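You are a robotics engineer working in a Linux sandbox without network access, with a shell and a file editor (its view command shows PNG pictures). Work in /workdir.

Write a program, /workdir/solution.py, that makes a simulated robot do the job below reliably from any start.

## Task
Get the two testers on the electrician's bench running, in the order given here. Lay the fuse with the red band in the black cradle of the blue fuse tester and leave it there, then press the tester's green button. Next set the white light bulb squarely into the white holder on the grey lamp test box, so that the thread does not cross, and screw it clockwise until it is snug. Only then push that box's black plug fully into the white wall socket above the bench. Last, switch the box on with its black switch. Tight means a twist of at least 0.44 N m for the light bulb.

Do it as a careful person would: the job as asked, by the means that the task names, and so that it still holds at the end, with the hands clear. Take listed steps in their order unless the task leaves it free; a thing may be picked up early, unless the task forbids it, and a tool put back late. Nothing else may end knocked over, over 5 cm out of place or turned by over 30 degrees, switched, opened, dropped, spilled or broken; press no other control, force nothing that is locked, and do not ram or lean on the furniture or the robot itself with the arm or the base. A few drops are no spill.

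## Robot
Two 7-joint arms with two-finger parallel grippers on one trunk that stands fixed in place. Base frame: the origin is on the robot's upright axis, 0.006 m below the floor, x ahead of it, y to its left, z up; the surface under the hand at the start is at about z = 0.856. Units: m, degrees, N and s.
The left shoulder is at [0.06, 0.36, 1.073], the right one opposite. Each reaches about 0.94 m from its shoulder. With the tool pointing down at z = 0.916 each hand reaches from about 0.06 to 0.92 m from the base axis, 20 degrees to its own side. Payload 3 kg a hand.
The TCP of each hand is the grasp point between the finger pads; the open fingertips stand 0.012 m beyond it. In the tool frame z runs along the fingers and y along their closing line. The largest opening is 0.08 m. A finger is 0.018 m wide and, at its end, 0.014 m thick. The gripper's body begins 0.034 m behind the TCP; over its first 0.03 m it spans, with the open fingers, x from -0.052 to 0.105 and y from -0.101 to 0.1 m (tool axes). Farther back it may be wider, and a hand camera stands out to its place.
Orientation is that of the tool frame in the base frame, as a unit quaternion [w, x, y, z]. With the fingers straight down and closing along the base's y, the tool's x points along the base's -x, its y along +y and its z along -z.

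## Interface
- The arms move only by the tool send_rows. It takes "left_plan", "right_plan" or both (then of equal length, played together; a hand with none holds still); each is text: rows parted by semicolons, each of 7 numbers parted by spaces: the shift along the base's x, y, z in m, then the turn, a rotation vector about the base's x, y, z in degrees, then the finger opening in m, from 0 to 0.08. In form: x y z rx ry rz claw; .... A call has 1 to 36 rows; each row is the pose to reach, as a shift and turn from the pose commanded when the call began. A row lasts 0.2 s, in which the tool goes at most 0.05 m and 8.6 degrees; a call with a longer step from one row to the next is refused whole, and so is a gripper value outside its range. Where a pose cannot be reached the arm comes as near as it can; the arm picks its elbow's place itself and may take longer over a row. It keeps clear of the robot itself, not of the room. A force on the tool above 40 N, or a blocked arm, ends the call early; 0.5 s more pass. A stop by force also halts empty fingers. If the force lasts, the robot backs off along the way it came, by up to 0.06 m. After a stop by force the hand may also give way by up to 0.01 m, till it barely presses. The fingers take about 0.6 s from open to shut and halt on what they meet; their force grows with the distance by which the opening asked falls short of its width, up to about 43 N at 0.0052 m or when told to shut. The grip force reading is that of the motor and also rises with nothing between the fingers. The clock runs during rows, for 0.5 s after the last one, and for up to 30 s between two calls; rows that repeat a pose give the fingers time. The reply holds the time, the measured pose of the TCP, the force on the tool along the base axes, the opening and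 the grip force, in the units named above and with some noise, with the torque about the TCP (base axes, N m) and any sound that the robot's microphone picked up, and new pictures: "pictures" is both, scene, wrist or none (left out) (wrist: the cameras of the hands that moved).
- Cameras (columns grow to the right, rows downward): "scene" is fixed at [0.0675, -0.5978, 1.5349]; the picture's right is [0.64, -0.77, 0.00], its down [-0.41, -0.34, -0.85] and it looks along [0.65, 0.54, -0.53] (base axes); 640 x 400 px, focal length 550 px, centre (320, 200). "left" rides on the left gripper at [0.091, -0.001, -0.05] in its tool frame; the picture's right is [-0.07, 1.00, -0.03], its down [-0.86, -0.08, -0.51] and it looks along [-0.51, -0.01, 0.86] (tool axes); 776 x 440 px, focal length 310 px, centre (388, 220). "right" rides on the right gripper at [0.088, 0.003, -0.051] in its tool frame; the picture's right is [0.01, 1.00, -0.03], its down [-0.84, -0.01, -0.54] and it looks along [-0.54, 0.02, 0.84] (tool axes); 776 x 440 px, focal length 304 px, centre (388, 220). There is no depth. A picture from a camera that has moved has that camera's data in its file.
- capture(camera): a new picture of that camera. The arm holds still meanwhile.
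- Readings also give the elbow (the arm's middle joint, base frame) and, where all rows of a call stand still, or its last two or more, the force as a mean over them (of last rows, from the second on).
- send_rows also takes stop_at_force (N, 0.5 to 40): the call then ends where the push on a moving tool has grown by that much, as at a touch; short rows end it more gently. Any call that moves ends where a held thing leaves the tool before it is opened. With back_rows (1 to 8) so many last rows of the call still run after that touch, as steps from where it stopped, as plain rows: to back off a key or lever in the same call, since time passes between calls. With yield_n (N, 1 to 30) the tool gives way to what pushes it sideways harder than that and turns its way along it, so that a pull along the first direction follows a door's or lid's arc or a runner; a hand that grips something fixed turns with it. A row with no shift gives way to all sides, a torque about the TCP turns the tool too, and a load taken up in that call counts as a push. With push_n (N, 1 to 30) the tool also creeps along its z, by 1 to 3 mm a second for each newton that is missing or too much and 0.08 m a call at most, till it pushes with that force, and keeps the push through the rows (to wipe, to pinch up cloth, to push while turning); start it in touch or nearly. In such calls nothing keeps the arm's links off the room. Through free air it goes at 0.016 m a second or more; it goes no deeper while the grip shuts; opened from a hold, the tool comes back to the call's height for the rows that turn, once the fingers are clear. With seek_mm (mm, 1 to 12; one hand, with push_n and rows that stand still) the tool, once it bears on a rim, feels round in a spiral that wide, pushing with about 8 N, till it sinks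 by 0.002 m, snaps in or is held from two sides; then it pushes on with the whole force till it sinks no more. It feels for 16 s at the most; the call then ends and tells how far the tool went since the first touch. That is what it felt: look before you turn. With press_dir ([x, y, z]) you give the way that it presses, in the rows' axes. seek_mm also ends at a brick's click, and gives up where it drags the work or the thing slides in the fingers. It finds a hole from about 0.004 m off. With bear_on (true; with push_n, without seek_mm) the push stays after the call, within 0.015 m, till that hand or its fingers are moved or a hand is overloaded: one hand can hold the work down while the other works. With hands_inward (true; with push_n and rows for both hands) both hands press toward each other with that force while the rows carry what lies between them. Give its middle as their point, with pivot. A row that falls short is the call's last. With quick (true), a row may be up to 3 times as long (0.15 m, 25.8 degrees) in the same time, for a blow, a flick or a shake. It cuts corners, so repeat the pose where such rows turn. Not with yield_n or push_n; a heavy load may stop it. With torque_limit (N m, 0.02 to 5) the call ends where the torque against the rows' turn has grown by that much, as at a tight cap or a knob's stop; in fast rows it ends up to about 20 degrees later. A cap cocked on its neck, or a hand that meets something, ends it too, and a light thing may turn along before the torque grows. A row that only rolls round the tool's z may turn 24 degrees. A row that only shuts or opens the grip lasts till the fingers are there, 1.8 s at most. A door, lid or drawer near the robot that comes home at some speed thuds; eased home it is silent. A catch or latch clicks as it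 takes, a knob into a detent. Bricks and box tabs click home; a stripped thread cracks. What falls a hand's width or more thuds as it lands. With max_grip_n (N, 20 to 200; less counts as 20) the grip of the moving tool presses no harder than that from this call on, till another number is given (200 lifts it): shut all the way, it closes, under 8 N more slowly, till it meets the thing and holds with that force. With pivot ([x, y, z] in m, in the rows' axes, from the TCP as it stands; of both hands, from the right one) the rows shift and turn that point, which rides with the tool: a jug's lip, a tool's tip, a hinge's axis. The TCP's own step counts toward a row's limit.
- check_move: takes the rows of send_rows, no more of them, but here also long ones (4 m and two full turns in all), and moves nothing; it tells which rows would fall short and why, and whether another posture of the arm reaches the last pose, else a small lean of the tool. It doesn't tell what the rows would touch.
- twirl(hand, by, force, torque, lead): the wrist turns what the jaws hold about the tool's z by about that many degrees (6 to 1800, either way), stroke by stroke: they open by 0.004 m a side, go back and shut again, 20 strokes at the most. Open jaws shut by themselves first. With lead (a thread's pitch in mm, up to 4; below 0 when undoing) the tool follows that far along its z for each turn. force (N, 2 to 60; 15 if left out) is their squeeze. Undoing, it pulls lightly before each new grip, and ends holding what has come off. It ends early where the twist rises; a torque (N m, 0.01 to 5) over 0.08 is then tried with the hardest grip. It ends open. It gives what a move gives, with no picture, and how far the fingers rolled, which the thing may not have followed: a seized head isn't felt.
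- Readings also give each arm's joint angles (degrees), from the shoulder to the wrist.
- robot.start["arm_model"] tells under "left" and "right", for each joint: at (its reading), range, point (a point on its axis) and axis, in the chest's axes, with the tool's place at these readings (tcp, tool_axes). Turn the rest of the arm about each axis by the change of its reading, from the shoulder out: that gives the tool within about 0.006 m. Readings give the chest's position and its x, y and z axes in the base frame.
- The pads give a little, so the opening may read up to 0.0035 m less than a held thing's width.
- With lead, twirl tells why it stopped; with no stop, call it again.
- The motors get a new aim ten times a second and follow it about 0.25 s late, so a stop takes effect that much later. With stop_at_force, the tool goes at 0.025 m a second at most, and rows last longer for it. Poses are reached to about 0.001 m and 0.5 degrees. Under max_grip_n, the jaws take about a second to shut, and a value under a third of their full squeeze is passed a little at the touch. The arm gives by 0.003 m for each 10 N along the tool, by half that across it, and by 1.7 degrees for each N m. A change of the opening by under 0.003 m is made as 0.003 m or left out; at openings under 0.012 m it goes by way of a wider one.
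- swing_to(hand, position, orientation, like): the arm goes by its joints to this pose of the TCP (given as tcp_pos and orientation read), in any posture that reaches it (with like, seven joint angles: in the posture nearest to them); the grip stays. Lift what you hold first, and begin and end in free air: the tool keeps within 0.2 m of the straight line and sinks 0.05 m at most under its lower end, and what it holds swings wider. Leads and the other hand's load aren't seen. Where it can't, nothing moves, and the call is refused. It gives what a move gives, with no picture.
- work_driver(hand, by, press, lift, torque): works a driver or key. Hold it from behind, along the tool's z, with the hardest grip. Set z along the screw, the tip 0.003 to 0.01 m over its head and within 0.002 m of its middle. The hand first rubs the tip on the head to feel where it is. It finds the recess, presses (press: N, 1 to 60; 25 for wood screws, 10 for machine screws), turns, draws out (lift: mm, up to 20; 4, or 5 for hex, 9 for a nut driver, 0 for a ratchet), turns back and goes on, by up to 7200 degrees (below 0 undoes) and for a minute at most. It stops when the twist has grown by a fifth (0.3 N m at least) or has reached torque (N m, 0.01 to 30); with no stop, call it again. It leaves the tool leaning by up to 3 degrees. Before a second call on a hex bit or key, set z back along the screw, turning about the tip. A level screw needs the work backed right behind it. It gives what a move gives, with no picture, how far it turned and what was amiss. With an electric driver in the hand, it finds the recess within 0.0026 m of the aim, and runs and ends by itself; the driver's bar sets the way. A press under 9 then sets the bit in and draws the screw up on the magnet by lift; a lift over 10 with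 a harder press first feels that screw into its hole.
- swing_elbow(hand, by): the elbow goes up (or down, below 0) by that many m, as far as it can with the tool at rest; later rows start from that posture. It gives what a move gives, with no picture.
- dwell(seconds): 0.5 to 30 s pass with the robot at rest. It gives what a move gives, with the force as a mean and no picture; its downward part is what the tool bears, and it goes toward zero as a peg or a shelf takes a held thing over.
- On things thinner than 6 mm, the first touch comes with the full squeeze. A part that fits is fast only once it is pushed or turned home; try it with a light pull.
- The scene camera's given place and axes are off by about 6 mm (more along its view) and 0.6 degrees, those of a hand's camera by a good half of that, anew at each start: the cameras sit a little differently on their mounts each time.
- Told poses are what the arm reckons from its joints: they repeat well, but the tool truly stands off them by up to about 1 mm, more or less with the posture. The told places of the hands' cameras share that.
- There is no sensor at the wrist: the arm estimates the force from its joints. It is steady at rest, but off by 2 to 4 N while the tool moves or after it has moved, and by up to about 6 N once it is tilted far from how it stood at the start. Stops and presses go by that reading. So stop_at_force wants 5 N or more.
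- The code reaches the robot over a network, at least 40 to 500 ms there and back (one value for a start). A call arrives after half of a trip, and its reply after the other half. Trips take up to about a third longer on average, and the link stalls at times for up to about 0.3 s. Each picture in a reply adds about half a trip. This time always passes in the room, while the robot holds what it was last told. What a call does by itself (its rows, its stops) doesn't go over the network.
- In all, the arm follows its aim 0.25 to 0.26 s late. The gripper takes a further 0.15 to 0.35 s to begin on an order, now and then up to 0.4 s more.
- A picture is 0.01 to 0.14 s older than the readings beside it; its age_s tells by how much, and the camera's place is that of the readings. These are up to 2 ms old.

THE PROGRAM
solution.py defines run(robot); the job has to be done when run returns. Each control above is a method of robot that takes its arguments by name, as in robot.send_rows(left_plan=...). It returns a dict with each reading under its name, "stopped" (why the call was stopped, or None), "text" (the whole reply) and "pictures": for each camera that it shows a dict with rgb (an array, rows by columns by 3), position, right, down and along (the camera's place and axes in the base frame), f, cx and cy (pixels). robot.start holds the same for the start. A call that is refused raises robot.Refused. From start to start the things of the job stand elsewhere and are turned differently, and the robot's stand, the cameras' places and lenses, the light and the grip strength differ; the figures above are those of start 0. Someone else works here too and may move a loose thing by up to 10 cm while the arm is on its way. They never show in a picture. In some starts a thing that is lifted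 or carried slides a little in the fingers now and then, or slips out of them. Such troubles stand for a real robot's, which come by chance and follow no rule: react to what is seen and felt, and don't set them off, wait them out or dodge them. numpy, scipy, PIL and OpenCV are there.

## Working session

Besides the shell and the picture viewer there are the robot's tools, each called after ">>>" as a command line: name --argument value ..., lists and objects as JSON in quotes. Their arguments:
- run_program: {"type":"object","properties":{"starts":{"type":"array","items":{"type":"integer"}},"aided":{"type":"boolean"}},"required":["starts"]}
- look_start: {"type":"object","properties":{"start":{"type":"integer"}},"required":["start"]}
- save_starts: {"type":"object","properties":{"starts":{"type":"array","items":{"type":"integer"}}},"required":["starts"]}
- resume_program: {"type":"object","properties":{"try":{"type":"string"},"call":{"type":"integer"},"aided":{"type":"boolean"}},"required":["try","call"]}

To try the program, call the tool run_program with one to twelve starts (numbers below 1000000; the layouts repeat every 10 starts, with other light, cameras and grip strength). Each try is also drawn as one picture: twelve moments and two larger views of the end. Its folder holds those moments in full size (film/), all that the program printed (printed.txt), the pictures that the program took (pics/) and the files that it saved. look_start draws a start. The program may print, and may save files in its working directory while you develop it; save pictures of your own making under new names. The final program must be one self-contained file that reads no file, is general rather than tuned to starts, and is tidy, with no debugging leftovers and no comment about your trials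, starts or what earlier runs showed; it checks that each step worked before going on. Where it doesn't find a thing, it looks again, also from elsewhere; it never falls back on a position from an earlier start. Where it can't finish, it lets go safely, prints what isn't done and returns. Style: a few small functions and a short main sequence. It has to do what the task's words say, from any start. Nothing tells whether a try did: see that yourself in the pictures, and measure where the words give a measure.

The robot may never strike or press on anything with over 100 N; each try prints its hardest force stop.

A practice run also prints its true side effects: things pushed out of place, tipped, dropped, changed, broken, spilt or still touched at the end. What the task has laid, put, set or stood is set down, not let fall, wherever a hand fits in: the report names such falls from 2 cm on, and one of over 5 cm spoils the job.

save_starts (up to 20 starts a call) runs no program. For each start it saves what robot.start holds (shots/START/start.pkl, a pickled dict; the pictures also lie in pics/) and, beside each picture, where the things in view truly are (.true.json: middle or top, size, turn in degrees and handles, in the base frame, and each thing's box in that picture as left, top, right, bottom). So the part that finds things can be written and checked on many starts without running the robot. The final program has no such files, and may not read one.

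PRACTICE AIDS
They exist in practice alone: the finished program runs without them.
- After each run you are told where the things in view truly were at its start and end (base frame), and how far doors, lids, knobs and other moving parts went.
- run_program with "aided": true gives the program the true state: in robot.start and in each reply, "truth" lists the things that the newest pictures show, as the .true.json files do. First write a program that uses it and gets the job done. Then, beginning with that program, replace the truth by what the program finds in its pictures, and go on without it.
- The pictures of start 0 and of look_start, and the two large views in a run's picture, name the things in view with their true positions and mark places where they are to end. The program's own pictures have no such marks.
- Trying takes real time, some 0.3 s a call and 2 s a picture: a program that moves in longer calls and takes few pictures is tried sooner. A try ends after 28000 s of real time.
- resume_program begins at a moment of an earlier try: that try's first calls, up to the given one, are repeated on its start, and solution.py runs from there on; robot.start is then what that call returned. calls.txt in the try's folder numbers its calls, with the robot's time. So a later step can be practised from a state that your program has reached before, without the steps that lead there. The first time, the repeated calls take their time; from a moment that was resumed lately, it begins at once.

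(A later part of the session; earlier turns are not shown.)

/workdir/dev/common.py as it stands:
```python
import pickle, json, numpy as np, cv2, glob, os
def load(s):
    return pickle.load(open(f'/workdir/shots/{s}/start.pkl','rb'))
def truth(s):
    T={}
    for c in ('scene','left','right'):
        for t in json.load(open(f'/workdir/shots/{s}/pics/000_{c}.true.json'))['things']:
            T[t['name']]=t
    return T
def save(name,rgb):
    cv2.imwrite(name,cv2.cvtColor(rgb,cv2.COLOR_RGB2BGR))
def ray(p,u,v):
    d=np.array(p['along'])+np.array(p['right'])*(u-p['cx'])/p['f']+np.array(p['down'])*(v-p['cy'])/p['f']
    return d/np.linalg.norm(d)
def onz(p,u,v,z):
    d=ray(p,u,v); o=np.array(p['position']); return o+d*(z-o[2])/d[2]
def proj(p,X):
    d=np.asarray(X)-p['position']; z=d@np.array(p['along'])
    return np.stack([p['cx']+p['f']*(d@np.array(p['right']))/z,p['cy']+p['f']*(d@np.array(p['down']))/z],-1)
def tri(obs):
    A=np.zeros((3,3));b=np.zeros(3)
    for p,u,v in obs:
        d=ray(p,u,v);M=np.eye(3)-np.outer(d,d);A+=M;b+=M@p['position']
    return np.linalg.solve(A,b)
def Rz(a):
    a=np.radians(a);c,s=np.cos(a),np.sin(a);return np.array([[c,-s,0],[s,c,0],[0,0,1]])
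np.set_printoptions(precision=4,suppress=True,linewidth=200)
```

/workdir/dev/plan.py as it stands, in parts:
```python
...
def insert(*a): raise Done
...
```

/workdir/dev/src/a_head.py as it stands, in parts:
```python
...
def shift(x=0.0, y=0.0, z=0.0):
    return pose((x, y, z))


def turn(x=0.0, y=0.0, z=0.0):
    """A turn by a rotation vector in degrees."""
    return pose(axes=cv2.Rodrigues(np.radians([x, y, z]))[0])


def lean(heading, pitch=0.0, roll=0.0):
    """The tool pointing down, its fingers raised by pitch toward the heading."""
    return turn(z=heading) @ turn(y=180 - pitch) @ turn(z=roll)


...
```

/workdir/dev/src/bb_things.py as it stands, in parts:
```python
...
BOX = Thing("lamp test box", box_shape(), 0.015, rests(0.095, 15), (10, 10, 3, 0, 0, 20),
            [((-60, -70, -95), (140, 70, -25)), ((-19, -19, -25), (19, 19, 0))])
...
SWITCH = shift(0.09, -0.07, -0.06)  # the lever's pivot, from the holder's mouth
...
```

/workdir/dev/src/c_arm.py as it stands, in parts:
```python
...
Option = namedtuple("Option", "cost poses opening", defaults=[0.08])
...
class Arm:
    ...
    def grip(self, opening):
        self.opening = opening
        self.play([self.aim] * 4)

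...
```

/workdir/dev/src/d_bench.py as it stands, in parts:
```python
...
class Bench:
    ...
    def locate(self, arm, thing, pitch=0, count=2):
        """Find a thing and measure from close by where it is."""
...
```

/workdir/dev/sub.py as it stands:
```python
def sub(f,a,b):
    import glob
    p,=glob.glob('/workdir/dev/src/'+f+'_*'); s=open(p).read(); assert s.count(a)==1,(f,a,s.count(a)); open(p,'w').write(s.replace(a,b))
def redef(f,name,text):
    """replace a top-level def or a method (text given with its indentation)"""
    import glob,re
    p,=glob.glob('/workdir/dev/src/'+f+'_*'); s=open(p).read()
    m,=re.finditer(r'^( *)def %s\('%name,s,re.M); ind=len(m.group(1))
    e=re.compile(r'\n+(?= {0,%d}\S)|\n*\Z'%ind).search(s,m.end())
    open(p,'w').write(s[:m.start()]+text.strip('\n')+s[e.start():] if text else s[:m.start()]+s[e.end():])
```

```bash
cd /workdir && cat dev/src/d_bench.py dev/src/e_steps.py
```

```text
# ---------------------------------------------------------------- the bench

# Blocks to keep clear of, from the bench top below the socket: x into the wall, y to the left.
FURNITURE = {
    "bench": ((-0.58, -0.35, -0.5), (0.05, 0.97, 0)),
    "back wall": ((0.04, -1, -1), (1, 2, 2)),
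    "side wall": ((-2, -1.5, -1), (1, -0.5, 2)),
    "drawer cabinet": ((-0.185, 0.14, 0.35), (0.1, 0.76, 0.64)),
    "parts bin": ((-0.58, -0.26, 0), (-0.31, -0.07, 0.08)),
    "socket plates": ((-0.58, 0.02, 0), (-0.325, 0.19, 0.028)),
    "back boxes": ((-0.58, 0.19, 0), (-0.335, 0.415, 0.037)),
    "junction boxes": ((-0.165, 0.455, 0), (0.05, 0.97, 0.04)),
}
TRUNK = ((-0.3, -0.25, 0), (0.12, 0.25, 1.2))


class Bench:
    """What is known of the workplace, and the two arms that work at it."""

    def __init__(self, robot):
        self.left, self.right = Arm(robot, "left"), Arm(robot, "right")
        self.mishaps = Failed, robot.Refused
        self.ground = None
        self.frames = {}

    def blocks(self, arm, *without):
        """All that the arm has to keep clear of, the given things left out."""
        other = self.left if arm is self.right else self.right
        limbs = other.body([other.joints])
        blocks = [(UPRIGHT, *TRUNK), (UPRIGHT, limbs[:, :3].min(0) - 0.07, limbs[:, :3].max(0) + 0.07)]
        blocks += [(self.ground, *corners) for name, corners in FURNITURE.items() if name not in without]
        return blocks + [(frame, *MM * np.array(corners)) for thing, frame in self.frames.items()
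                         if thing not in without for corners in thing.bulk]

    def look_at(self, arm, target, distance, pitch, count, *without):
        """Pictures of a place from different sides."""
        blocks, views = self.blocks(arm), []
        tools = {(side, rise, far): pose(target) @ lean(side, pitch + rise) @ stand_off(distance + far)
                 for side, rise, far in product(range(-75, 91, 15), range(-15, 46, 15), (0, 0.05, 0.1))}
        eyes = {key: apply(tool, CAMERA) - target for key, tool in tools.items()}
        others = self.blocks(arm, *without)
        hidden = {key: clearance(balls(target + np.outer(np.linspace(0.25, 1, 16), eye)), others) < 0.02
                  for key, eye in eyes.items()}
        for _ in range(count):
            options = []
            for (side, rise, far), tool in tools.items():
                apart = min([55] + [angle(eyes[side, rise, far], place(view.camera) - target) for view in views])
                cost = abs(side + 20) / 90 + abs(rise) / 40 + 12 * far - apart / 20 + 4 * hidden[side, rise, far]
                options.append(Option(cost, [tool]))
            arm.begin(options, blocks, wanted=0.04)
            views.append(arm.look())
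        return views

    def survey(self, arm, thing):
        """Look over the whole bench for a thing, beginning on the arm's own side."""
        for y in (0.55, 0.3, 0.75) if arm is self.left else (0.15, 0.45, -0.1):
            views = self.look_at(arm, apply(self.ground, (-0.4 if y > 0.5 else -0.22, y, 0.1)), 0.33, 0, 2)
            match = thing.fit(views, thing.guesses(views, self.ground, (-0.55, -0.3), (-0.02, 0.92)))
            if match:
                return match.frame
        raise Failed(f"the {thing.name} is nowhere to be seen")

    def locate(self, arm, thing, pitch=0, count=2):
        """Find a thing and measure from close by where it is."""
        for _ in range(3):
            if thing not in self.frames:
                self.frames[thing] = self.survey(arm, thing)
            views = self.look_at(arm, place(self.frames[thing]), 0.2, pitch, count, thing)
            known = self.frames.pop(thing)
            near = apply(inverse(self.ground), place(known))[:2]
            match = thing.fit(views, [known, *thing.guesses(views, self.ground, near - 0.057, near + 0.057)])
            if match:
                self.frames[thing] = match.frame
                if length(place(match.frame - known)) < 0.04:
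                    return match.frame
        raise Failed(f"the {thing.name} can't be made out")

    def confirm(self, thing, view):
        """Correct a thing's frame by one more picture, which has to show it still there."""
        match = thing.shape.fit(self.frames[thing], [view], np.minimum(thing.slack, (2, 2, 1, 0.5, 0.5, 1)), 14)
        if match.support < 0.3:
            raise Failed(f"the {thing.name} is no longer where it was")
        self.frames[thing] = match.frame
        return match.frame

    def park(self, arm):
        arm.begin([Option(0, [rest_pose(arm)])], self.blocks(arm))


def rest_pose(arm):
    return shift(0.34, 0.42 if arm.side == "left" else -0.42, 1.25) @ lean(0, 15)


def stand_off(distance):
    """The tool's shift from a place that its camera sees from this distance, clear of the fingers."""
    return shift(*distance * np.array([0.42, 0, -0.91]) - CAMERA)


# ---------------------------------------------------------------- carrying

def raised(frame, by):
    return shift(z=by) @ frame


def dearer(options, by):
    return [option._replace(cost=option.cost + by) for option in options]


def grips_from(frame, headings, pitches, opening, back=0.05):
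    """Ways to bring the fingers round a frame's origin."""
    return [Option(abs(pitch) / 40, [frame @ lean(side, pitch) @ shift(z=-back), frame @ lean(side, pitch)], opening)
            for side, pitch in product(headings, pitches)]


def take_hold(bench, arm, thing, grips, ways):
    """Close the fingers on a thing with one of the grips that also suits one of its ways on."""
    frame, blocks = bench.frames[thing], bench.blocks(arm, thing)
    grips = [grip for grip in grips if hand_clearance(frame @ grip.poses, grip.opening, blocks) > 0]
    options = [Option(grip.cost + way.cost, [*frame @ grip.poses, *way.poses @ grip.poses[-1]], grip.opening)
               for grip, way in product(grips, ways)]
    grip = inverse(frame) @ arm.begin(options, blocks, bench.blocks(arm)).poses[1]
    goal = bench.confirm(thing, arm.look()) @ grip
    if arm.feel(goal, 9) and length(place(goal - arm.tool)) > 0.005:
        raise Failed(f"something is in the way of the {thing.name}")
    arm.grip(0)
    arm.load = thing, grip


def check_load(arm):
    """See how the load sits between the fingers; return its frame and the picture with it blanked out."""
    (thing, grip), view = arm.load, arm.look()
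    if arm.width < 0.012:
        raise Failed(f"the {thing.name} is not in the hand")
    match = best_of(thing.shape.fit(arm.tool @ pose(slide) @ inverse(grip), [view], (4, 0.5, 4, 0, 5, 0), 20, grip[:3, :3])
                    for slide in lattice((-0.005, 0, -0.005), (0.005, 0, 0.005), 0.005))
    frame = match.frame if match else arm.tool @ inverse(grip)
    arm.load = thing, inverse(frame) @ arm.tool
    view.hide(apply(frame, thing.shape.samples[:, :3]))
    return frame, view


def carry(bench, arm, ways, rest):
    """Bring the load along the best of its ways, all but so many last poses; return these."""
    frame = check_load(arm)[0]
    thing, grip = arm.load
    options = [Option(way.cost, way.poses @ grip, arm.width + 0.01) for way in ways(frame)]
    way, postures = arm.choose(options, bench.blocks(arm, thing), from_here=True)
    first, last = np.split(way.poses, [len(way.poses) - rest])
    postures = postures[:len(line([arm.tool, *first]))]
    arm.swing(postures[(len(postures) - 1) % 2::2])
    return last @ inverse(grip)


def fetch(bench, arm, thing, grips, ways, rest):
    """Pick a thing up and carry it."""
    lifted = raised(bench.frames[thing], 0.012)
    take_hold(bench, arm, thing, grips, [Option(way.cost, [lifted, *way.poses]) for way in ways(lifted)])
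    arm.move(raised(arm.aim, 0.012), step=0.005)
    return carry(bench, arm, ways, rest)


def insert(bench, arm, target, seat, force, short):
    """Push the load along its axis into a seat on the target, trying round it while it stops too short."""
    seat = inverse(bench.frames[target]) @ seat
    for aside in [(0, 0, 0), *lathe([(0.002, 0)], 6)]:
        view = check_load(arm)[1]
        goal, grip = bench.confirm(target, view) @ seat @ pose(aside), arm.load[1]
        arm.move(goal @ shift(z=0.026) @ grip, step=0.005, degrees=3)
        touched = arm.feel(goal @ shift(z=-0.005 - 0.0004 * force) @ grip, force)
        if touched and (inverse(goal) @ arm.tool @ inverse(grip))[2, 3] < short:
            return
        arm.move(goal @ shift(z=0.028) @ grip, step=0.005)
    raise Failed(f"the {arm.load[0].name} does not go into the {target.name}")


def let_go(bench, arm):
    thing, grip = arm.load
    bench.frames[thing], arm.load = arm.tool @ inverse(grip), None
    withdraw(bench, arm, thing)


def withdraw(bench, arm, *without):
    """Open the fingers a little and draw them back from what they were at."""
    arm.grip(min(0.08, arm.width + 0.016))
    options = [Option(abs(up) * 10 - back * 20, [raised(arm.aim @ shift(z=-back), up)], arm.width)
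               for back, up in product((0.07, 0.05, 0.03), (0, 0.02, -0.02))]
    arm.move(*arm.choose(options, bench.blocks(arm, *without), from_here=True, wanted=0.01)[0].poses, step=0.015)


def stood(frame, spot, more):
    """A frame set upright on a spot and turned by some more degrees."""
    return pose(spot) @ turn(z=heading(frame[:, 0]) + more)


def cord_span(bench, plug):
    return length(apply(plug, (0, -0.05, 0)) - apply(bench.frames[BOX], CORD))


def ways_down(bench, arm, thing, frame):
    """Ways to stand a thing on an open place of the bench."""
    blocks, height, ends = bench.blocks(arm, thing, "bench"), thing.rests[0][0], []
    cord = thing is PLUG and max(cord_span(bench, plug) for plug in (frame, bench.frames[SOCKET] @ PLUGGED))
    for spot in apply(bench.ground, lattice((-0.27, -0.2, 0), (-0.09, 0.8, 0), 0.03)):
        gap = clearance(balls(spot + lattice((0, 0, 0.01), (0, 0, 0.3), 0.1)), blocks)
        for more in (0, -45, 45) if gap > 0.04 else ():
            end = raised(stood(frame, spot, more), height)
            if not cord or cord_span(bench, end) < cord:
                ends.append((5 * length(place(end - frame)) + abs(more) / 45 + 0.2 / gap, end))
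    return [Option(cost + 5 * lift, [*stops, raised(end, lift), raised(end, 0.01)])
            for cost, end in sorted(ends, key=lambda entry: entry[0])[:8]
            for lift in (0.015, 0.09) for stops in ways_up(bench, frame, height + lift)]


def ways_up(bench, frame, height):
    """Ways to a height above the bench: straight, or by way of a place farther from the wall."""
    lows = [pose(-away * bench.ground[:3, 0]) @ frame for away in (0, 0.05, 0.11)]
    return [[low, raised(low, bench.ground[2, 3] + height - low[2, 3])] for low in lows]


def set_down(bench, arm):
    arm.feel(raised(arm.aim, -0.016), 6)
    let_go(bench, arm)


def recover(bench):
    """After a mishap, set down what a hand holds and draw the hands back."""
    for arm in (bench.left, bench.right):
        if arm.load and arm.width > 0.012:
            carry(bench, arm, partial(ways_down, bench, arm, arm.load[0]), 0)
            set_down(bench, arm)
        arm.load = None
        if clearance(balls([place(arm.tool)]), bench.blocks(arm)) < 0.03:
            withdraw(bench, arm, FUSE, BULB, PLUG)


# ---------------------------------------------------------------- the steps

def find_the_bench(bench):
    """Draw both hands back, check their cameras and find the wall socket, from which the room is laid out."""
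    def lookout(arm, y):
        return shift(y=y) @ rest_pose(arm) @ turn(*arm.random.uniform(-1, 1, 3) * (0, 5, 12))

    for arm in (bench.left, bench.right):
        arm.move(lookout(arm, 0))
        arm.calibrate()
    arm, views = bench.right, []
    for y in (0.12, -0.12):
        arm.move(lookout(arm, y))
        views.append(arm.look())
    match = SOCKET.fit(views, SOCKET.guesses(views, shift(z=0.856), (0.6, -1), (1.2, 0.2)))
    if not match:
        raise Failed("the wall socket is nowhere to be seen")
    bench.frames[SOCKET], bench.ground = match.frame, raised(match.frame, -0.17)
    views = bench.look_at(arm, apply(bench.ground, (-0.22, 0.25, 0.1)), 0.35, 0, 2)
    for thing in (BOX, BULB, PLUG):
        match = thing.fit(views, thing.guesses(views, bench.ground, (-0.55, -0.3), (-0.02, 0.92)))
        if match:
            bench.frames[thing] = match.frame
    bench.park(arm)


def ways_to_cradle(bench, fuse):
    cradle = bench.frames[TESTER] @ CRADLE
    return [Option(10 * height, [raised(fuse, cradle[2, 3] + height - fuse[2, 3]),
                                 *(raised(cradle @ turn(z=end), up) for up in (height, 0.026, 0.009))])
            for end, height in product((0, 180), (0.03, 0.09))]


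def lay_the_fuse(bench):
    def in_cradle():
        offset = place(inverse(bench.frames[TESTER] @ CRADLE) @ bench.locate(arm, FUSE))
        return np.all(np.abs(offset) < (0.007, 0.011, 0.006))

    arm, pitches = bench.left, range(-30, 31, 15)
    grips = grips_from(shift(z=0.007), (0, 180), pitches, 0.036)
    grips += dearer(grips_from(shift(z=0.007), (90, 270), pitches, 0.064), 1)
    bench.locate(arm, TESTER)
    if in_cradle():
        return
    above, = fetch(bench, arm, FUSE, grips, partial(ways_to_cradle, bench), 1)
    insert(bench, arm, TESTER, raised(above, -0.009), 6, 0.012)
    arm.move(raised(arm.aim, 0.001))
    let_go(bench, arm)
    if not in_cradle():
        raise Failed("the fuse does not lie in the cradle")


def press_the_button(bench):
    arm = bench.left
    arm.begin(grips_from(raised(bench.frames[TESTER], 0.016), range(-60, 61, 30), [0], 0, 0.03), bench.blocks(arm))
    button = pose(place(bench.confirm(TESTER, arm.look())), arm.aim[:3, :3])
    arm.sounds = ""
    for force in (10, 20, 32):
        if "click" not in arm.sounds:
            arm.feel(raised(button, -0.008), force)
    arm.move(raised(button, 0.07))
    if "click" not in arm.sounds:
        raise Failed("the button does not click")
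    bench.park(arm)


def ways_to_turn(bulb):
    return [Option(60 / stroke, [bulb, bulb @ turn(z=-stroke)]) for stroke in (100, 60, 35)]


def ways_to_holder(bench, bulb):
    seats = [stood(bulb, place(bench.frames[BOX] @ HOLDER), more) for more in range(-150, 181, 30)]
    return [Option(length(difference(bulb, seat)[1]) / 90 + way.cost,
                   [raised(bulb, seat[2, 3] + 0.035 - bulb[2, 3]), raised(seat, 0.035), raised(seat, 0.028), *way.poses])
            for seat in seats for way in ways_to_turn(seat)]


def screw(arm, start, end, most):
    """Turn the bulb in strokes from one pose to another till it resists; return by how many degrees."""
    turned, free = 0, True
    while free and turned < most:
        arm.move(start)
        arm.grip(0)
        free = arm.play(line([start, end], degrees=3), torque_limit=0.7)
        turned += length(difference(start, arm.tool)[1])
        arm.grip(0.074)
    return turned


def fit_the_bulb(bench):
    arm = bench.right
    grips = grips_from(UPRIGHT, range(0, 360, 30), range(0, 71, 10), 0.08, 0.07)
    grips += dearer(grips_from(UPRIGHT, range(0, 360, 30), range(-80, -39, 10), 0.08, 0.07), 1)
    bench.locate(arm, BOX)
    bulb = bench.locate(arm, BULB, 15)
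    if bulb[2, 2] > 0.95:
        bulb = bench.frames[BULB] = pose(place(bulb))
    if length(place(bench.frames[BOX] @ HOLDER - bulb)) < 0.015:
        take_hold(bench, arm, BULB, grips, ways_to_turn(bulb))
        seat, end = carry(bench, arm, ways_to_turn, 2)
    else:
        seat, end = fetch(bench, arm, BULB, grips, partial(ways_to_holder, bench), 2)
        insert(bench, arm, BOX, seat, 6, 0.006)
        bench.screwed = 0
    bench.frames[BULB], arm.load = pose(place(arm.aim @ inverse(arm.load[1]))), None
    start = arm.aim
    end = bench.frames[BULB] @ raised(inverse(seat) @ end, -0.002) @ inverse(bench.frames[BULB]) @ start
    turned = screw(arm, start, end, 720)
    bench.screwed += turned
    if bench.screwed < 120:
        screw(arm, end, start, bench.screwed + 30)
        bench.screwed = 0
        raise Failed("the bulb's thread is crossed")
    withdraw(bench, arm, BULB)
    if turned >= 720:
        raise Failed("the bulb does not get snug")


def ways_to_socket(bench, plug):
    home = bench.frames[SOCKET] @ PLUGGED
    level, ways = home @ shift(z=0.09) @ turn(x=-70), []
    swivel = (heading(level[:, 0]) - heading(plug[:, 0])) % 360
    for (low, high), by in product(ways_up(bench, plug, 0.12) + ways_up(bench, plug, 0.17), (swivel, swivel - 360)):
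        halfway = stood(plug, place(high + level) / 2, by / 2)
        ways.append(Option(abs(by) / 180 + 5 * length(place(high - plug)),
                           [low, high, halfway, level, home @ shift(z=0.035), home @ shift(z=0.005)]))
    return ways


def plug_grips(rolls):
    """Grips on the plug's sides, on its corners, and on its ends beside the cord."""
    kinds = [(0, 0, (90, 270), 0.054), (2, 0, (40, 140, 220, 320), 0.068),
             (3, 0.016, (0, 180), 0.058), (3, -0.016, (0, 180), 0.058)]
    return [Option(cost + grip.cost + 100 * height + abs(roll) / 8, grip.poses @ turn(x=roll), opening)
            for (cost, aside, headings, opening), height, roll in product(kinds[:1 + len(rolls)], (0.004, 0.011), rolls)
            for grip in grips_from(shift(aside, 0, height), headings, range(-50, 51, 10), opening)]


def plug_in(bench):
    def proud():
        return length(place(bench.locate(arm, PLUG, 35) - home))

    arm = bench.right
    home = bench.locate(arm, SOCKET, 35) @ PLUGGED
    if length(place(bench.locate(arm, PLUG, 10, 3) - home)) > 0.02:
        try:
            fetch(bench, arm, PLUG, plug_grips([0]), partial(ways_to_socket, bench), 1)
        except Blocked:
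            if not arm.load:
                fetch(bench, arm, PLUG, plug_grips([0, -8, 8]), partial(ways_down, bench, arm, PLUG), 0)
                set_down(bench, arm)
            raise
        insert(bench, arm, SOCKET, home, 36, 0.009)
        let_go(bench, arm)
    if proud() > 0.003:
        raise Failed("the plug is not fully in")


def ways_to_switch(pivot):
    """Ways to raise the lever: pinched and turned with the hand, or else hooked with one fingertip."""
    ways = []
    for pitch, roll, twist in product(range(15, 56, 5), (0, 180), (0, -15, 15)):
        pinch = turn(x=25) @ shift(y=-0.025) @ turn(y=twist) @ turn(x=-25) @ lean(90, pitch, roll)
        poses = [pinch @ shift(z=-0.05), *(turn(x=-up) @ pinch for up in range(0, 37, 9))]
        ways.append(Option(abs(pitch - 40) / 40 + abs(twist) / 10, pivot @ poses, 0.03))
    for side, pitch, roll, finger in product(range(60, 121, 15), (35, 45), (0, 180), (-0.044, 0.044)):
        hook = shift(0, -0.024, -0.017) @ lean(side, pitch) @ shift(0.011, finger, -0.005) @ turn(z=roll)
        poses = [shift(y=-0.01) @ hook @ shift(z=-0.05), hook, shift(0, -0.003, 0.012) @ hook, shift(0, -0.003, 0.024) @ hook]
        ways.append(Option(3 + abs(side - 90) / 40 - pitch / 40, pivot @ poses))
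    return ways


def switch_on(bench):
    arm = bench.right
    way = arm.begin(ways_to_switch(bench.locate(arm, BOX, 20) @ SWITCH), bench.blocks(arm))
    arm.feel(way.poses[1], 8)
    if way.opening < 0.08:
        arm.grip(0)
    arm.move(*way.poses[2:], step=0.003, degrees=4)
    withdraw(bench, arm)
    bulb = bench.frames[BOX] @ HOLDER
    views = bench.look_at(arm, place(bulb), 0.25, 20, 2, BULB)
    if not any(view.glows(place(bulb)) for view in views):
        raise Failed("the bulb does not light")
    bench.park(arm)


def persist(step, bench, attempts=5):
    """Try a step till it works; return what went wrong last if it never does."""
    for _ in range(attempts):
        try:
            return step(bench)
        except bench.mishaps as error:
            trouble = error
        with suppress(*bench.mishaps):
            recover(bench)
    return trouble


def run(robot):
    bench = Bench(robot)
    steps = [find_the_bench, lay_the_fuse, press_the_button, fit_the_bulb, plug_in, switch_on]
    for number, step in enumerate(steps):
        trouble = persist(step, bench)
        if trouble:
            print(f"Not done, as {trouble}:", ", ".join(left.__name__.replace("_", " ") for left in steps[number:]))
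            return
```

```bash
cd /workdir; cat dev/mk dev/dbg.py dev/dbg2.py dev/lg dev/sub.py
```

```text
#!/bin/bash
# usage: dev/mk [extra files]  -> solution.py (with debug hooks);  dev/mk final -> clean
cd /workdir; if [ "$1" = final ]; then cat dev/src/a_* dev/src/b_* dev/src/bb_* dev/src/[c-e]_* > solution.py; else cat dev/src/a_* dev/src/b_* dev/src/bb_* dev/src/[c-e]_* "$@" dev/dbg.py dev/dbg2.py > solution.py; fi; python3 -B -c "import solution"

# ---- debug hooks (development only)
import pickle, builtins, time
np.set_printoptions(precision=4,suppress=True,linewidth=200)
LOG=[]; TRUTH={}
def log(*a):
    with open('log.txt','a') as f: builtins.print(*a,file=f)
class Spy:
    def __init__(s,robot):
        s.r=robot; s.start=robot.start; s.Refused=robot.Refused; s.n=0; s.last=robot.start; s.tag=''
        s.truth(robot.start)
        if 'arm_model' not in s.start: s.start['arm_model']=pickle.load(open('/workdir/shots/0/start.pkl','rb'))['arm_model']
        for c,p in robot.start.get('pictures',{}).items(): s.keep(c,p)
    def truth(s,r):
        for t in r.get('truth') or []: TRUTH[t['name']]=t
    def keep(s,c,p):
        e=dict(p); e.update(side=c,tag=f'{s.n} {s.tag}',truth=dict(TRUTH),reply={k:v for k,v in s.last.items() if k not in('pictures','truth','text')}); LOG.append(e)
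    def __getattr__(s,name):
        def call(**kw):
            s.n+=1
            try: r=getattr(s.r,name)(**kw)
            except s.Refused as e: log(s.n,name,'REFUSED',e,kw if name!='send_rows' else ''); raise
            s.truth(r)
            if 't' in r: s.last=r
            for c,p in r.get('pictures',{}).items(): s.keep(c,p); log(f'.{s.n} picture {len(LOG)-1}')
            if 't' in r:
                side=kw.get('hand') or ('left' if 'left_plan' in kw else 'right')
                q=np.array(r[side+'_joint angles'])
                lim={k:v for k,v in kw.items() if k not in('left_plan','right_plan','hand','position','orientation','like')}
                log(('!' if r['stopped'] or r.get('heard') else '.')+str(s.n),name,side[0],'t',r['t'],r[side+'_tcp_pos'],'F',r[side+'_contact_force'],'M',r[side+'_moment'],'w',r[side+'_gripper_width'],'q',q.round().astype(int).tolist(),
                    'dq %.1f'%np.abs(q-kw['like']).max() if 'like' in kw else '',lim or '',r.get('heard',''),(r['stopped'] or '')[:130])
            return r
        return call
_run=run
def run(robot):
    global SPY
    SPY=Spy(robot); t=time.process_time()
    try: _run(SPY)
    finally:
        pickle.dump(LOG,open('log.pkl','wb')); log('cpu',round(time.process_time()-t),'pictures',len(LOG))

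# ---- more debug hooks: errors against the truth
def _true(name):
    T=TRUTH
    try:
        if name=='red fuse': t=T['red fuse']; return np.array(t['centre']),t
        if name=='fuse tester': t=T['fuse cradle']; return apply(pose(t['top'])@turn(z=t['yaw']+90),(.085,-.046,.008)),t
        if name=='bulb': t=T['light bulb']; return np.array(t['centre']),t
        if name=='lamp test box': t=T['lamp test box']; return apply(pose(t['centre'])@turn(z=t['yaw']),(-.04,0,.0475)),t
        if name=='plug': t=T['lamp test box plug']; return np.array(t['centre']),t
        if name=='wall socket': t=T['lamp test box socket']; return apply(pose(t['centre'])@turn(z=t['yaw']+90),(-.011,0,0)),t
    except KeyError: pass
    return None,None
def _err(thing,F):
    p,t=_true(thing.name); c=apply(F,{'bulb':(0,0,-.0265),'plug':(0,0,-.0095)}.get(thing.name,(0,0,0)))
    s='yaw %.0f tilt %.1f'%(heading(F[:,0]),angle(F[:3,2],(0,0,1)))
    return f'{c.round(3)} {s}' if p is None else f'err {((c-p)*1000).round(1)} {s} (true {t["yaw"]:.0f} {t.get("tilt")})'
FITS=[]; _last=[None]
def _wrap(owner,name,after=None,before=None):
    f=owner[name] if isinstance(owner,dict) else getattr(owner,name)
    def g(*a,**k):
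        if before: before(*a,**k)
        r=f(*a,**k)
        if after: after(r,*a,**k)
        return r
    g.__name__=f.__name__; g.__doc__=f.__doc__
    if isinstance(owner,dict): owner[name]=g
    else: setattr(owner,name,g)
_G=globals()
def _m(): m=_last[0]; return 'sup %.2f ev %.0f'%(m.support,m.evidence)
def _note(kind,thing,F,n=1):
    FITS.append((kind,thing.name,F,[(len(LOG)-n+i,_cams[len(LOG)-n+i]) for i in range(n)])); log(f'#{len(FITS)-1} [{SPY.n}]',kind,thing.name,_m(),_err(thing,F))
_cams={}
def _tool(T): return 'head %.0f lean %.0f xz %.1f'%(heading(T[:,2]) if T[2,2]>-.999 else heading(-T[:,0]),angle(T[:3,2],(0,0,-1)),T[2,0])
_wrap(Arm,'picture',lambda v,a:_cams.__setitem__(len(LOG)-1,v.camera))
_wrap(Shape,'fit',lambda r,*a,**k:_last.__setitem__(0,r))
_wrap(_G,'best_of',lambda r,*a:_last.__setitem__(0,r))
_wrap(Arm,'calibrate',lambda r,a:log('# calib',a.side,_m(),(place(a.mount_error)*1000).round(1)))
_wrap(Thing,'fit',lambda r,t,v,g:_note('fit',t,r.frame,len(v)))
_confirm=Bench.confirm
def _c(b,t,v):
    try: return _confirm(b,t,v)
    finally: _note('confirm',t,_last[0].frame)
Bench.confirm=_c
_grip=[None]
def _held(r,arm):
    t,grip=arm.load[0],_grip[0]
    _note('held',t,_last[0].frame); mv,sp=difference(inverse(grip),inverse(arm.tool)@_last[0].frame); log('#    slide',(mv*1000).round(1),sp.round(1),'w',arm.width)
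_wrap(_G,'check_load',_held,lambda arm:_grip.__setitem__(0,arm.load[1]))
_wrap(_G,'screw',lambda r,*a:log('# screwed %.0f'%r))
def _glow(r,v,m):
    l=v.sample(v.project(m+lathe([(0.014,-0.005),(0.014,0.012)]))[None])[0]@LIGHT; l=l[np.isfinite(l)]; log('# glows',r,len(l),'%.2f %.3f'%(l.mean(),l.std()/l.mean()))
_wrap(View,'glows',_glow)
def _chosen(r,arm,options,blocks,*a,**k):
    o=r[0]
    if len(o.poses)>1: log('# chose of',len(options),'cost %.1f'%o.cost,_tool(o.poses[1]),'->',_tool(o.poses[-1]),'gap %.0f'%(1000*hand_clearance(line([o.poses[0],*o.poses]),o.opening,blocks)),'open %.3f'%o.opening)
_wrap(Arm,'choose',_chosen)
for _n in ('find_the_bench','lay_the_fuse','press_the_button','fit_the_bulb','set_the_bulb','screw_the_bulb','plug_in','switch_on','recover'):
    if _n in _G: _wrap(_G,_n,before=lambda *a,_n=_n,**k:(log('##',_n,'call',SPY.n,'cpu %.0f'%time.process_time()),setattr(SPY,'tag',_n)))
_wrap(Failed,'__init__',before=lambda s,*a:log('#! FAILED',*a))
_run2=run
def run(robot):
    try: _run2(robot)
    finally: pickle.dump(FITS,open('fits.pkl','wb'))
#!/bin/bash
# usage: dev/lg RUNPREFIX [grep pattern]
for d in /workdir/runs/$1*; do echo "=== ${d##*/}"; grep -E "${2:-^[^.]}" $d/log.txt | sed 's/ q \[[^]]*\]//; s/send_rows //; s/  */ /g' | cut -c1-${W:-190}; done
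def sub(f,a,b):
    import glob
    p,=glob.glob('/workdir/dev/src/'+f+'_*'); s=open(p).read(); assert s.count(a)==1,(f,a,s.count(a)); open(p,'w').write(s.replace(a,b))
def redef(f,name,text):
    """replace a top-level def or a method (text given with its indentation)"""
    import glob,re
    p,=glob.glob('/workdir/dev/src/'+f+'_*'); s=open(p).read()
    m,=re.finditer(r'^( *)def %s\('%name,s,re.M); ind=len(m.group(1))
    e=re.compile(r'\n+(?= {0,%d}\S)|\n*\Z'%ind).search(s,m.end())
    open(p,'w').write(s[:m.start()]+text.strip('\n')+s[e.start():] if text else s[:m.start()]+s[e.end():])
```

```bash
cd /workdir && cat dev/plan.py dev/why.py dev/x0.py; ls runs
```

```text
"""offline planner test: python3 dev/plan.py STEP[,STEP] START|rN ...   (kinematic fake robot, true frames)"""
import sys,time; sys.path.insert(0,'/workdir/dev')
import os; os.environ['OMP_NUM_THREADS']=os.environ['OPENBLAS_NUM_THREADS']='1'
from common import *
for _f in ('a','b','bb','c','d','e'): exec(open(glob.glob('/workdir/dev/src/%s_*'%_f)[0]).read())
def layouts():
    if os.path.exists('/workdir/dev/layouts.pkl'): return pickle.load(open('/workdir/dev/layouts.pkl','rb'))
    out={}
    for d in glob.glob('/workdir/runs/015*'):
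        T=pickle.load(open(d+'/log.pkl','rb'))[-1]['truth']; t=T['lamp test box socket']
        G=pose(t['centre'])@turn(z=t['yaw']+90)@shift(-.011,0,-.17); z=G[2,3]; F={}
        t=T['red fuse']; F['FUSE']=pose(t['centre'])@turn(z=t['yaw'])
        t=T['fuse cradle']; F['TESTER']=pose(t['top'])@turn(z=t['yaw']+90)@shift(.085,-.046,.008)
        t=T['light bulb']; F['BULB']=shift(*t['centre'][:2],z+.08)
        t=T['lamp test box']; F['BOX']=pose(t['centre'])@turn(z=t['yaw'])@shift(-.04,0,.0475)
        t=T['lamp test box plug']; F['PLUG']=pose(t['centre'])@turn(z=t['yaw'])@shift(z=.0095)
        out[int(d.split('start')[1])%10]={k:inverse(G)@v for k,v in F.items()}
    pickle.dump(out,open('/workdir/dev/layouts.pkl','wb')); return out
LAY=layouts()
def case(name):
    if name[0]!='r':
        t=truth(name)['lamp test box socket']; F=dict(LAY[int(name)%10])
        return pose(t['centre'])@turn(z=t['yaw']+90)@shift(-.011,0,-.17),F
    r=np.random.default_rng(int(name[1:])); u=r.uniform; yaw=u(-7,7)
    G=shift(u(.79,.92)+yaw*.008,u(-.47,-.36)+yaw*.016,u(.84,.865))@turn(z=yaw); F=dict(LAY[r.integers(10)])
    while True:
        B=shift(u(-.21,-.07),u(.03,.33),.095)@turn(z=u(-180,180) if os.environ.get('ANY') else u(-185,15))@shift(-.04); c=apply(B,lattice((-.06,-.07,0),(.14,.07,0)))
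        if c[:,0].max()>.035 or c[:,0].min()<-.315 or c[:,1].max()>.44: continue
        bl=[(B,*MM*np.array(BOX.bulk[0]))]; ex=apply(B,(.14,0,-.064))
        P=shift(u(-.24,-.02) if u()<.5 else u(-.045,-.02),u(-.2,.3),.031)@turn(z=u(-180,180))@turn(x=r.choice([0,0,u(-20,20)]))
        if clearance(balls([place(P)]),bl)<.045 or not .08<length(place(P)-ex)<.32: continue
        U=shift(u(-.3,-.05),u(-.1,.45),.08)
        if clearance(balls([place(U)-(0,0,.03)]),bl)<.06 or length(place(U-P)[:2])<.09: continue
        F.update(BOX=B,PLUG=P,BULB=U); return G,F
class Fake:
    class Refused(Exception): pass
    def __init__(s):
        s.start=load(0); s.r={k:v for k,v in s.start.items() if k!='pictures'}; s.n=0
        s.ch={d:Chain(s.start['arm_model'][d],pose(s.start['chest position'])) for d in('left','right')}; s.cmd={d:s.ch[d].forward([np.radians(s.r[d+'_joint angles'])])[7,0] for d in s.ch}
        for d in s.ch: s.put(d,np.radians(s.r[d+'_joint angles']))
        s.start=dict(s.r)
    def put(s,d,q,stopped=None):
        T=s.ch[d].forward([q])[7,0]; x,y,z,w=Rotation.from_matrix(T[:3,:3]).as_quat(); s.n+=1
        s.r.update({d+'_joint angles':np.degrees(q),d+'_tcp_pos':place(T),d+'_orientation':[w,x,y,z],'stopped':stopped,'heard':'click snap'}); return s.r
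    def swing_to(s,hand,position,orientation,like): s.cmd[hand]=s.ch[hand].forward([np.radians(like)])[7,0]; return s.put(hand,np.radians(like))
    def send_rows(s,**k):
        d='left' if 'left_plan' in k else 'right'; q=np.radians(s.r[d+'_joint angles']); C=s.cmd[d]
        for row in k[d+'_plan'].split(';'):
            v=np.array(row.split(),float); s.cmd[d]=pose(place(C)+v[:3],(turn(*v[3:6])@C)[:3,:3]); (n,),ok=s.ch[d].solve(s.cmd[d],q[None])
            if not ok.all(): say('SHORT')
            else: q=n
        s.r[d+'_gripper_width']=v[6] or s.w
        return s.put(d,q)
class Done(Exception): pass
OUT=[]
def say(*a): OUT.append(' '.join(map(str,a)))
class V:
    def __init__(s,arm): s.camera=arm.tool@pose(CAMERA)
    def glows(s,m): return True
Arm.look=lambda a:V(a)
def _tool(T): return '%.0f/%.0f/%+.1f'%(heading(T[:,2]) if T[2,2]>-.999 else heading(-T[:,0]),angle(T[:3,2],(0,0,-1)),T[2,0])
_choose=Arm.choose
def choose(arm,options,blocks,*a,**k):
    t=time.time(); o,q=_choose(arm,options,blocks,*a,**k)
    if len(o.poses)>1: say('[c%.1f %s>%s gap%.0f o%.0f n%d %.0fs]'%(o.cost,_tool(o.poses[1]),_tool(o.poses[-1]),1000*hand_clearance(line([o.poses[0],*o.poses]),o.opening,blocks),1000*o.opening,len(o.poses),time.time()-t)); LAST.append((arm,o,q,blocks))
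    return o,q
Arm.choose=choose; LAST=[]
TRUE={}
def _fit(thing,views,guesses): return Match(100,.9,TRUE[thing])
Thing.fit=_fit; Thing.guesses=lambda *a:[]
Bench.confirm=lambda b,t,v:b.frames[t]
def check_load(arm): return arm.tool@inverse(arm.load[1]),None
def insert(*a): raise Done
_let=let_go
def let_go(bench,arm):
    t=arm.load[0]; F=arm.tool@inverse(arm.load[1]); F[2,3]=bench.ground[2,3]+t.rests[0][0]; arm.move(F@arm.load[1]); TRUE[t]=F; F=inverse(bench.ground)@F; say('put',place(F)[:2].round(2),'%.0f'%heading(F[:,0])); _let(bench,arm)
def test(name,step):
    G,F=case(name); robot=Fake(); b=Bench(robot); b.ground=G; OUT.clear(); LAST.clear()
    TRUE.update({globals()[k]:G@v for k,v in F.items()}); TRUE[SOCKET]=G@shift(z=.17)
    if step in('plug','switch'): TRUE[BULB]=TRUE[BOX]@HOLDER
    if step=='switch': TRUE[PLUG]=TRUE[SOCKET]@PLUGGED
    r=np.random.default_rng(abs(int(name.lstrip('r'))))
    if step=='lying': h,t=BULB.rests[1+r.integers(12)]; TRUE[BULB]=raised(pose(place(TRUE[BULB])),h-.08)@t
    b.frames=dict(TRUE); robot.w=dict(fuse=.0155,bulb=.057,lying=.057,plug=.04,switch=.013,button=0)[step]
    for a in(b.left,b.right): a.move(rest_pose(a))
    f=dict(fuse=lay_the_fuse,button=press_the_button,bulb=fit_the_bulb,lying=fit_the_bulb,plug=plug_in,switch=switch_on)[step]
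    def g(b):
        try: f(b)
        except Failed as e: say('FAILED:',e); raise
    t=time.time()
    try: ok=not persist(g,b,3)
    except Done: ok=True
    d=lambda k:'%s(%.2f,%.2f,%.0f)'%(k.lower(),*place(F[k])[:2],heading(F[k][:,0]))
    print('ok ' if ok else 'BAD',name,step,*(map(d,('BOX','PLUG','BULB')) if not ok or os.environ.get('V') else ()),*OUT,'calls',robot.n,'%.0fs'%(time.time()-t),flush=True); return b
if __name__=='__main__':
    for step in sys.argv[1].split(','):
        for n in sys.argv[2:]: test(n,step)
import sys; sys.path.insert(0,'/workdir/dev')
import plan
from plan import *
from collections import Counter
def names(blocks):
    out=[]
    for f,lo,hi in blocks:
        n=[k for k,c in FURNITURE.items() if np.allclose(c[0],lo)]+[t.name for t in TRUE for c in t.bulk if np.allclose(MM*np.array(c[0]),lo)]
        out.append(n[0] if n else 'robot')
    return out
prev=Arm.choose
def why(arm,options,blocks,*a,**k):
    if len(options[0].poses)==1:
        try: return prev(arm,options,blocks,*a,**k)
        except Failed: print('look failed'); raise
    N=names(blocks); rows=[]
    for o in options:
        if o.cost>=float(os.environ.get('HI',99)) or o.cost<float(os.environ.get('LO',-9)): continue
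        g=np.array([[hand_clearance([p],o.opening,[b]) for b in blocks] for p in o.poses]); i,j=np.unravel_index(g.argmin(),g.shape)
        rows.append((g.min(),i,N[j],o))
    rows.sort(key=lambda r:-min(r[0],.02)+.002*r[3].cost)
    for g,i,n,o in rows[:int(os.environ.get('N',6))]:
        path=line([o.poses[0],*o.poses]); res=Counter()
        S=arm.seeds(); res['start']=len(arm.chain.follow(path[:1],S)); res['end']=len(arm.chain.follow(path[-1:],S))
        for P in arm.chain.follow(path,S):
            L=arm.chain.limbs(P); c=[clearance(L,[b]) for b in blocks]; res['ok' if min(c)>.005 else N[np.argmin(c)]]+=1
        print('  c%.1f o%.0f'%(o.cost,o.opening*1000),plan._tool(o.poses[1]),plan._tool(o.poses[-1]),'gap %.0f at %d/%d'%(g*1000,i,len(o.poses)),n,'path %.0f'%(1000*hand_clearance(path,o.opening,blocks)),dict(res))
    raise Done
Arm.choose=why
for n in sys.argv[2:]: test(n,sys.argv[1])

def frames_from_truth(bench,names=None):
    """development only: fill the bench from the aid"""
    for thing in names or (SOCKET,BOX,BULB,PLUG,TESTER,FUSE):
        p,t=_true(thing.name)
        if p is None: continue
        bench.frames[thing]=pose(p)@turn(z=t['yaw']+90*(thing in(SOCKET,TESTER)))@shift(z={'bulb':.0265,'plug':.0095}.get(thing.name,0))
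    bench.ground=raised(bench.frames[SOCKET],-.17)
002_start4
004_start0
005_start5
006_start5
007_start5
008_start5
009_start5
010_start0
011_start0
012_start0
013_start9
014_start4
015_start0
015_start1
015_start14
015_start2
015_start3
015_start5
015_start6
015_start7
015_start8
015_start9
016_start5
017_start5
018_start0
018_start15
018_start5
019_start15
```

View /workdir/start0/pics/000_scene.png

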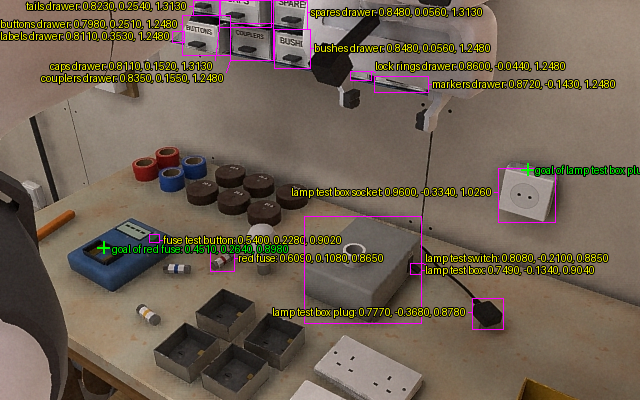

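```bash
cd /workdir && cat > /tmp/ed.py <<'EOF'
import sys; sys.path.insert(0,'/workdir/dev')
from sub import *
sub('d','        self.frames = {}\n','        self.frames = {}\n        self.screwed = 0\n')
redef('e','ways_to_switch','''
def ways_to_switch(box):
    """Ways to pinch the lever and raise it by turning the hand about its pivot."""
    ways = []
    for pitch, roll, twist in product(range(15, 56, 5), (0, 180), (0, -15, 15)):
        pinch = turn(x=25) @ shift(y=-0.025) @ turn(y=twist) @ turn(x=-25) @ lean(90, pitch, roll)
        poses = [pinch @ shift(z=-0.05), *(turn(x=-up) @ pinch for up in range(0, 37, 9))]
        ways.append(Option(abs(pitch - 40) / 40 + abs(twist) / 10, box @ SWITCH @ poses, 0.03))
    return ways
''')
sub('e','bench.locate(arm, BOX, 20) @ SWITCH)','bench.locate(arm, BOX, 20))')
sub('e','''    if way.opening < 0.08:
        arm.grip(0)
''','''    arm.grip(0)
''')
EOF
python3 /tmp/ed.py && dev/mk && timeout 500 python3 dev/plan.py fuse,button,bulb,switch 0 5 9
```

```text
ok  0 fuse [c1.7 -89/15/-0.3>-174/15/-0.3 gap8 o64 n7 0s] [c0.3 -174/15/-0.3>-174/15/-0.3 gap8 o26 n4 0s] calls 28 0s
ok  5 fuse [c0.3 -27/0/-0.0>-95/0/-0.0 gap16 o36 n7 0s] [c0.3 -95/0/-0.0>-95/0/-0.0 gap16 o26 n4 0s] calls 29 1s
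ok  9 fuse [c1.7 -116/15/-0.3>-173/15/-0.3 gap8 o64 n7 0s] [c0.3 -173/15/-0.3>-173/15/-0.3 gap8 o26 n4 0s] calls 24 0s
ok  0 button [c0.0 -54/0/-0.0>-54/0/-0.0 gap16 o0 n2 0s] calls 12 0s
ok  5 button [c0.0 -65/0/-0.0>-65/0/-0.0 gap16 o0 n2 0s] calls 12 0s
ok  9 button [c0.0 -53/0/-0.0>-53/0/-0.0 gap16 o0 n2 0s] calls 10 0s
ok  0 bulb [c1.8 0/30/-0.5>-60/30/-0.5 gap23 o80 n8 1s] [c1.0 0/30/-0.5>-60/30/-0.5 gap23 o67 n5 0s] calls 29 2s
ok  5 bulb [c1.8 0/30/-0.5>-60/30/-0.5 gap22 o80 n8 2s] [c1.0 0/30/-0.5>-60/30/-0.5 gap22 o67 n5 0s] calls 30 2s
ok  9 bulb [c1.8 0/30/-0.5>-60/30/-0.5 gap12 o80 n8 2s] [c1.0 0/30/-0.5>-60/30/-0.5 gap12 o67 n5 0s] calls 29 2s
ok  0 switch [c0.1 97/45/+0.7>97/9/+0.2 gap13 o30 n6 0s] calls 31 0s
ok  5 switch [c0.1 42/45/+0.7>42/9/+0.2 gap17 o30 n6 0s] calls 38 1s
ok  9 switch [c0.2 10/30/+0.5>-170/6/-0.1 gap7 o30 n6 0s] calls 32 0s
```

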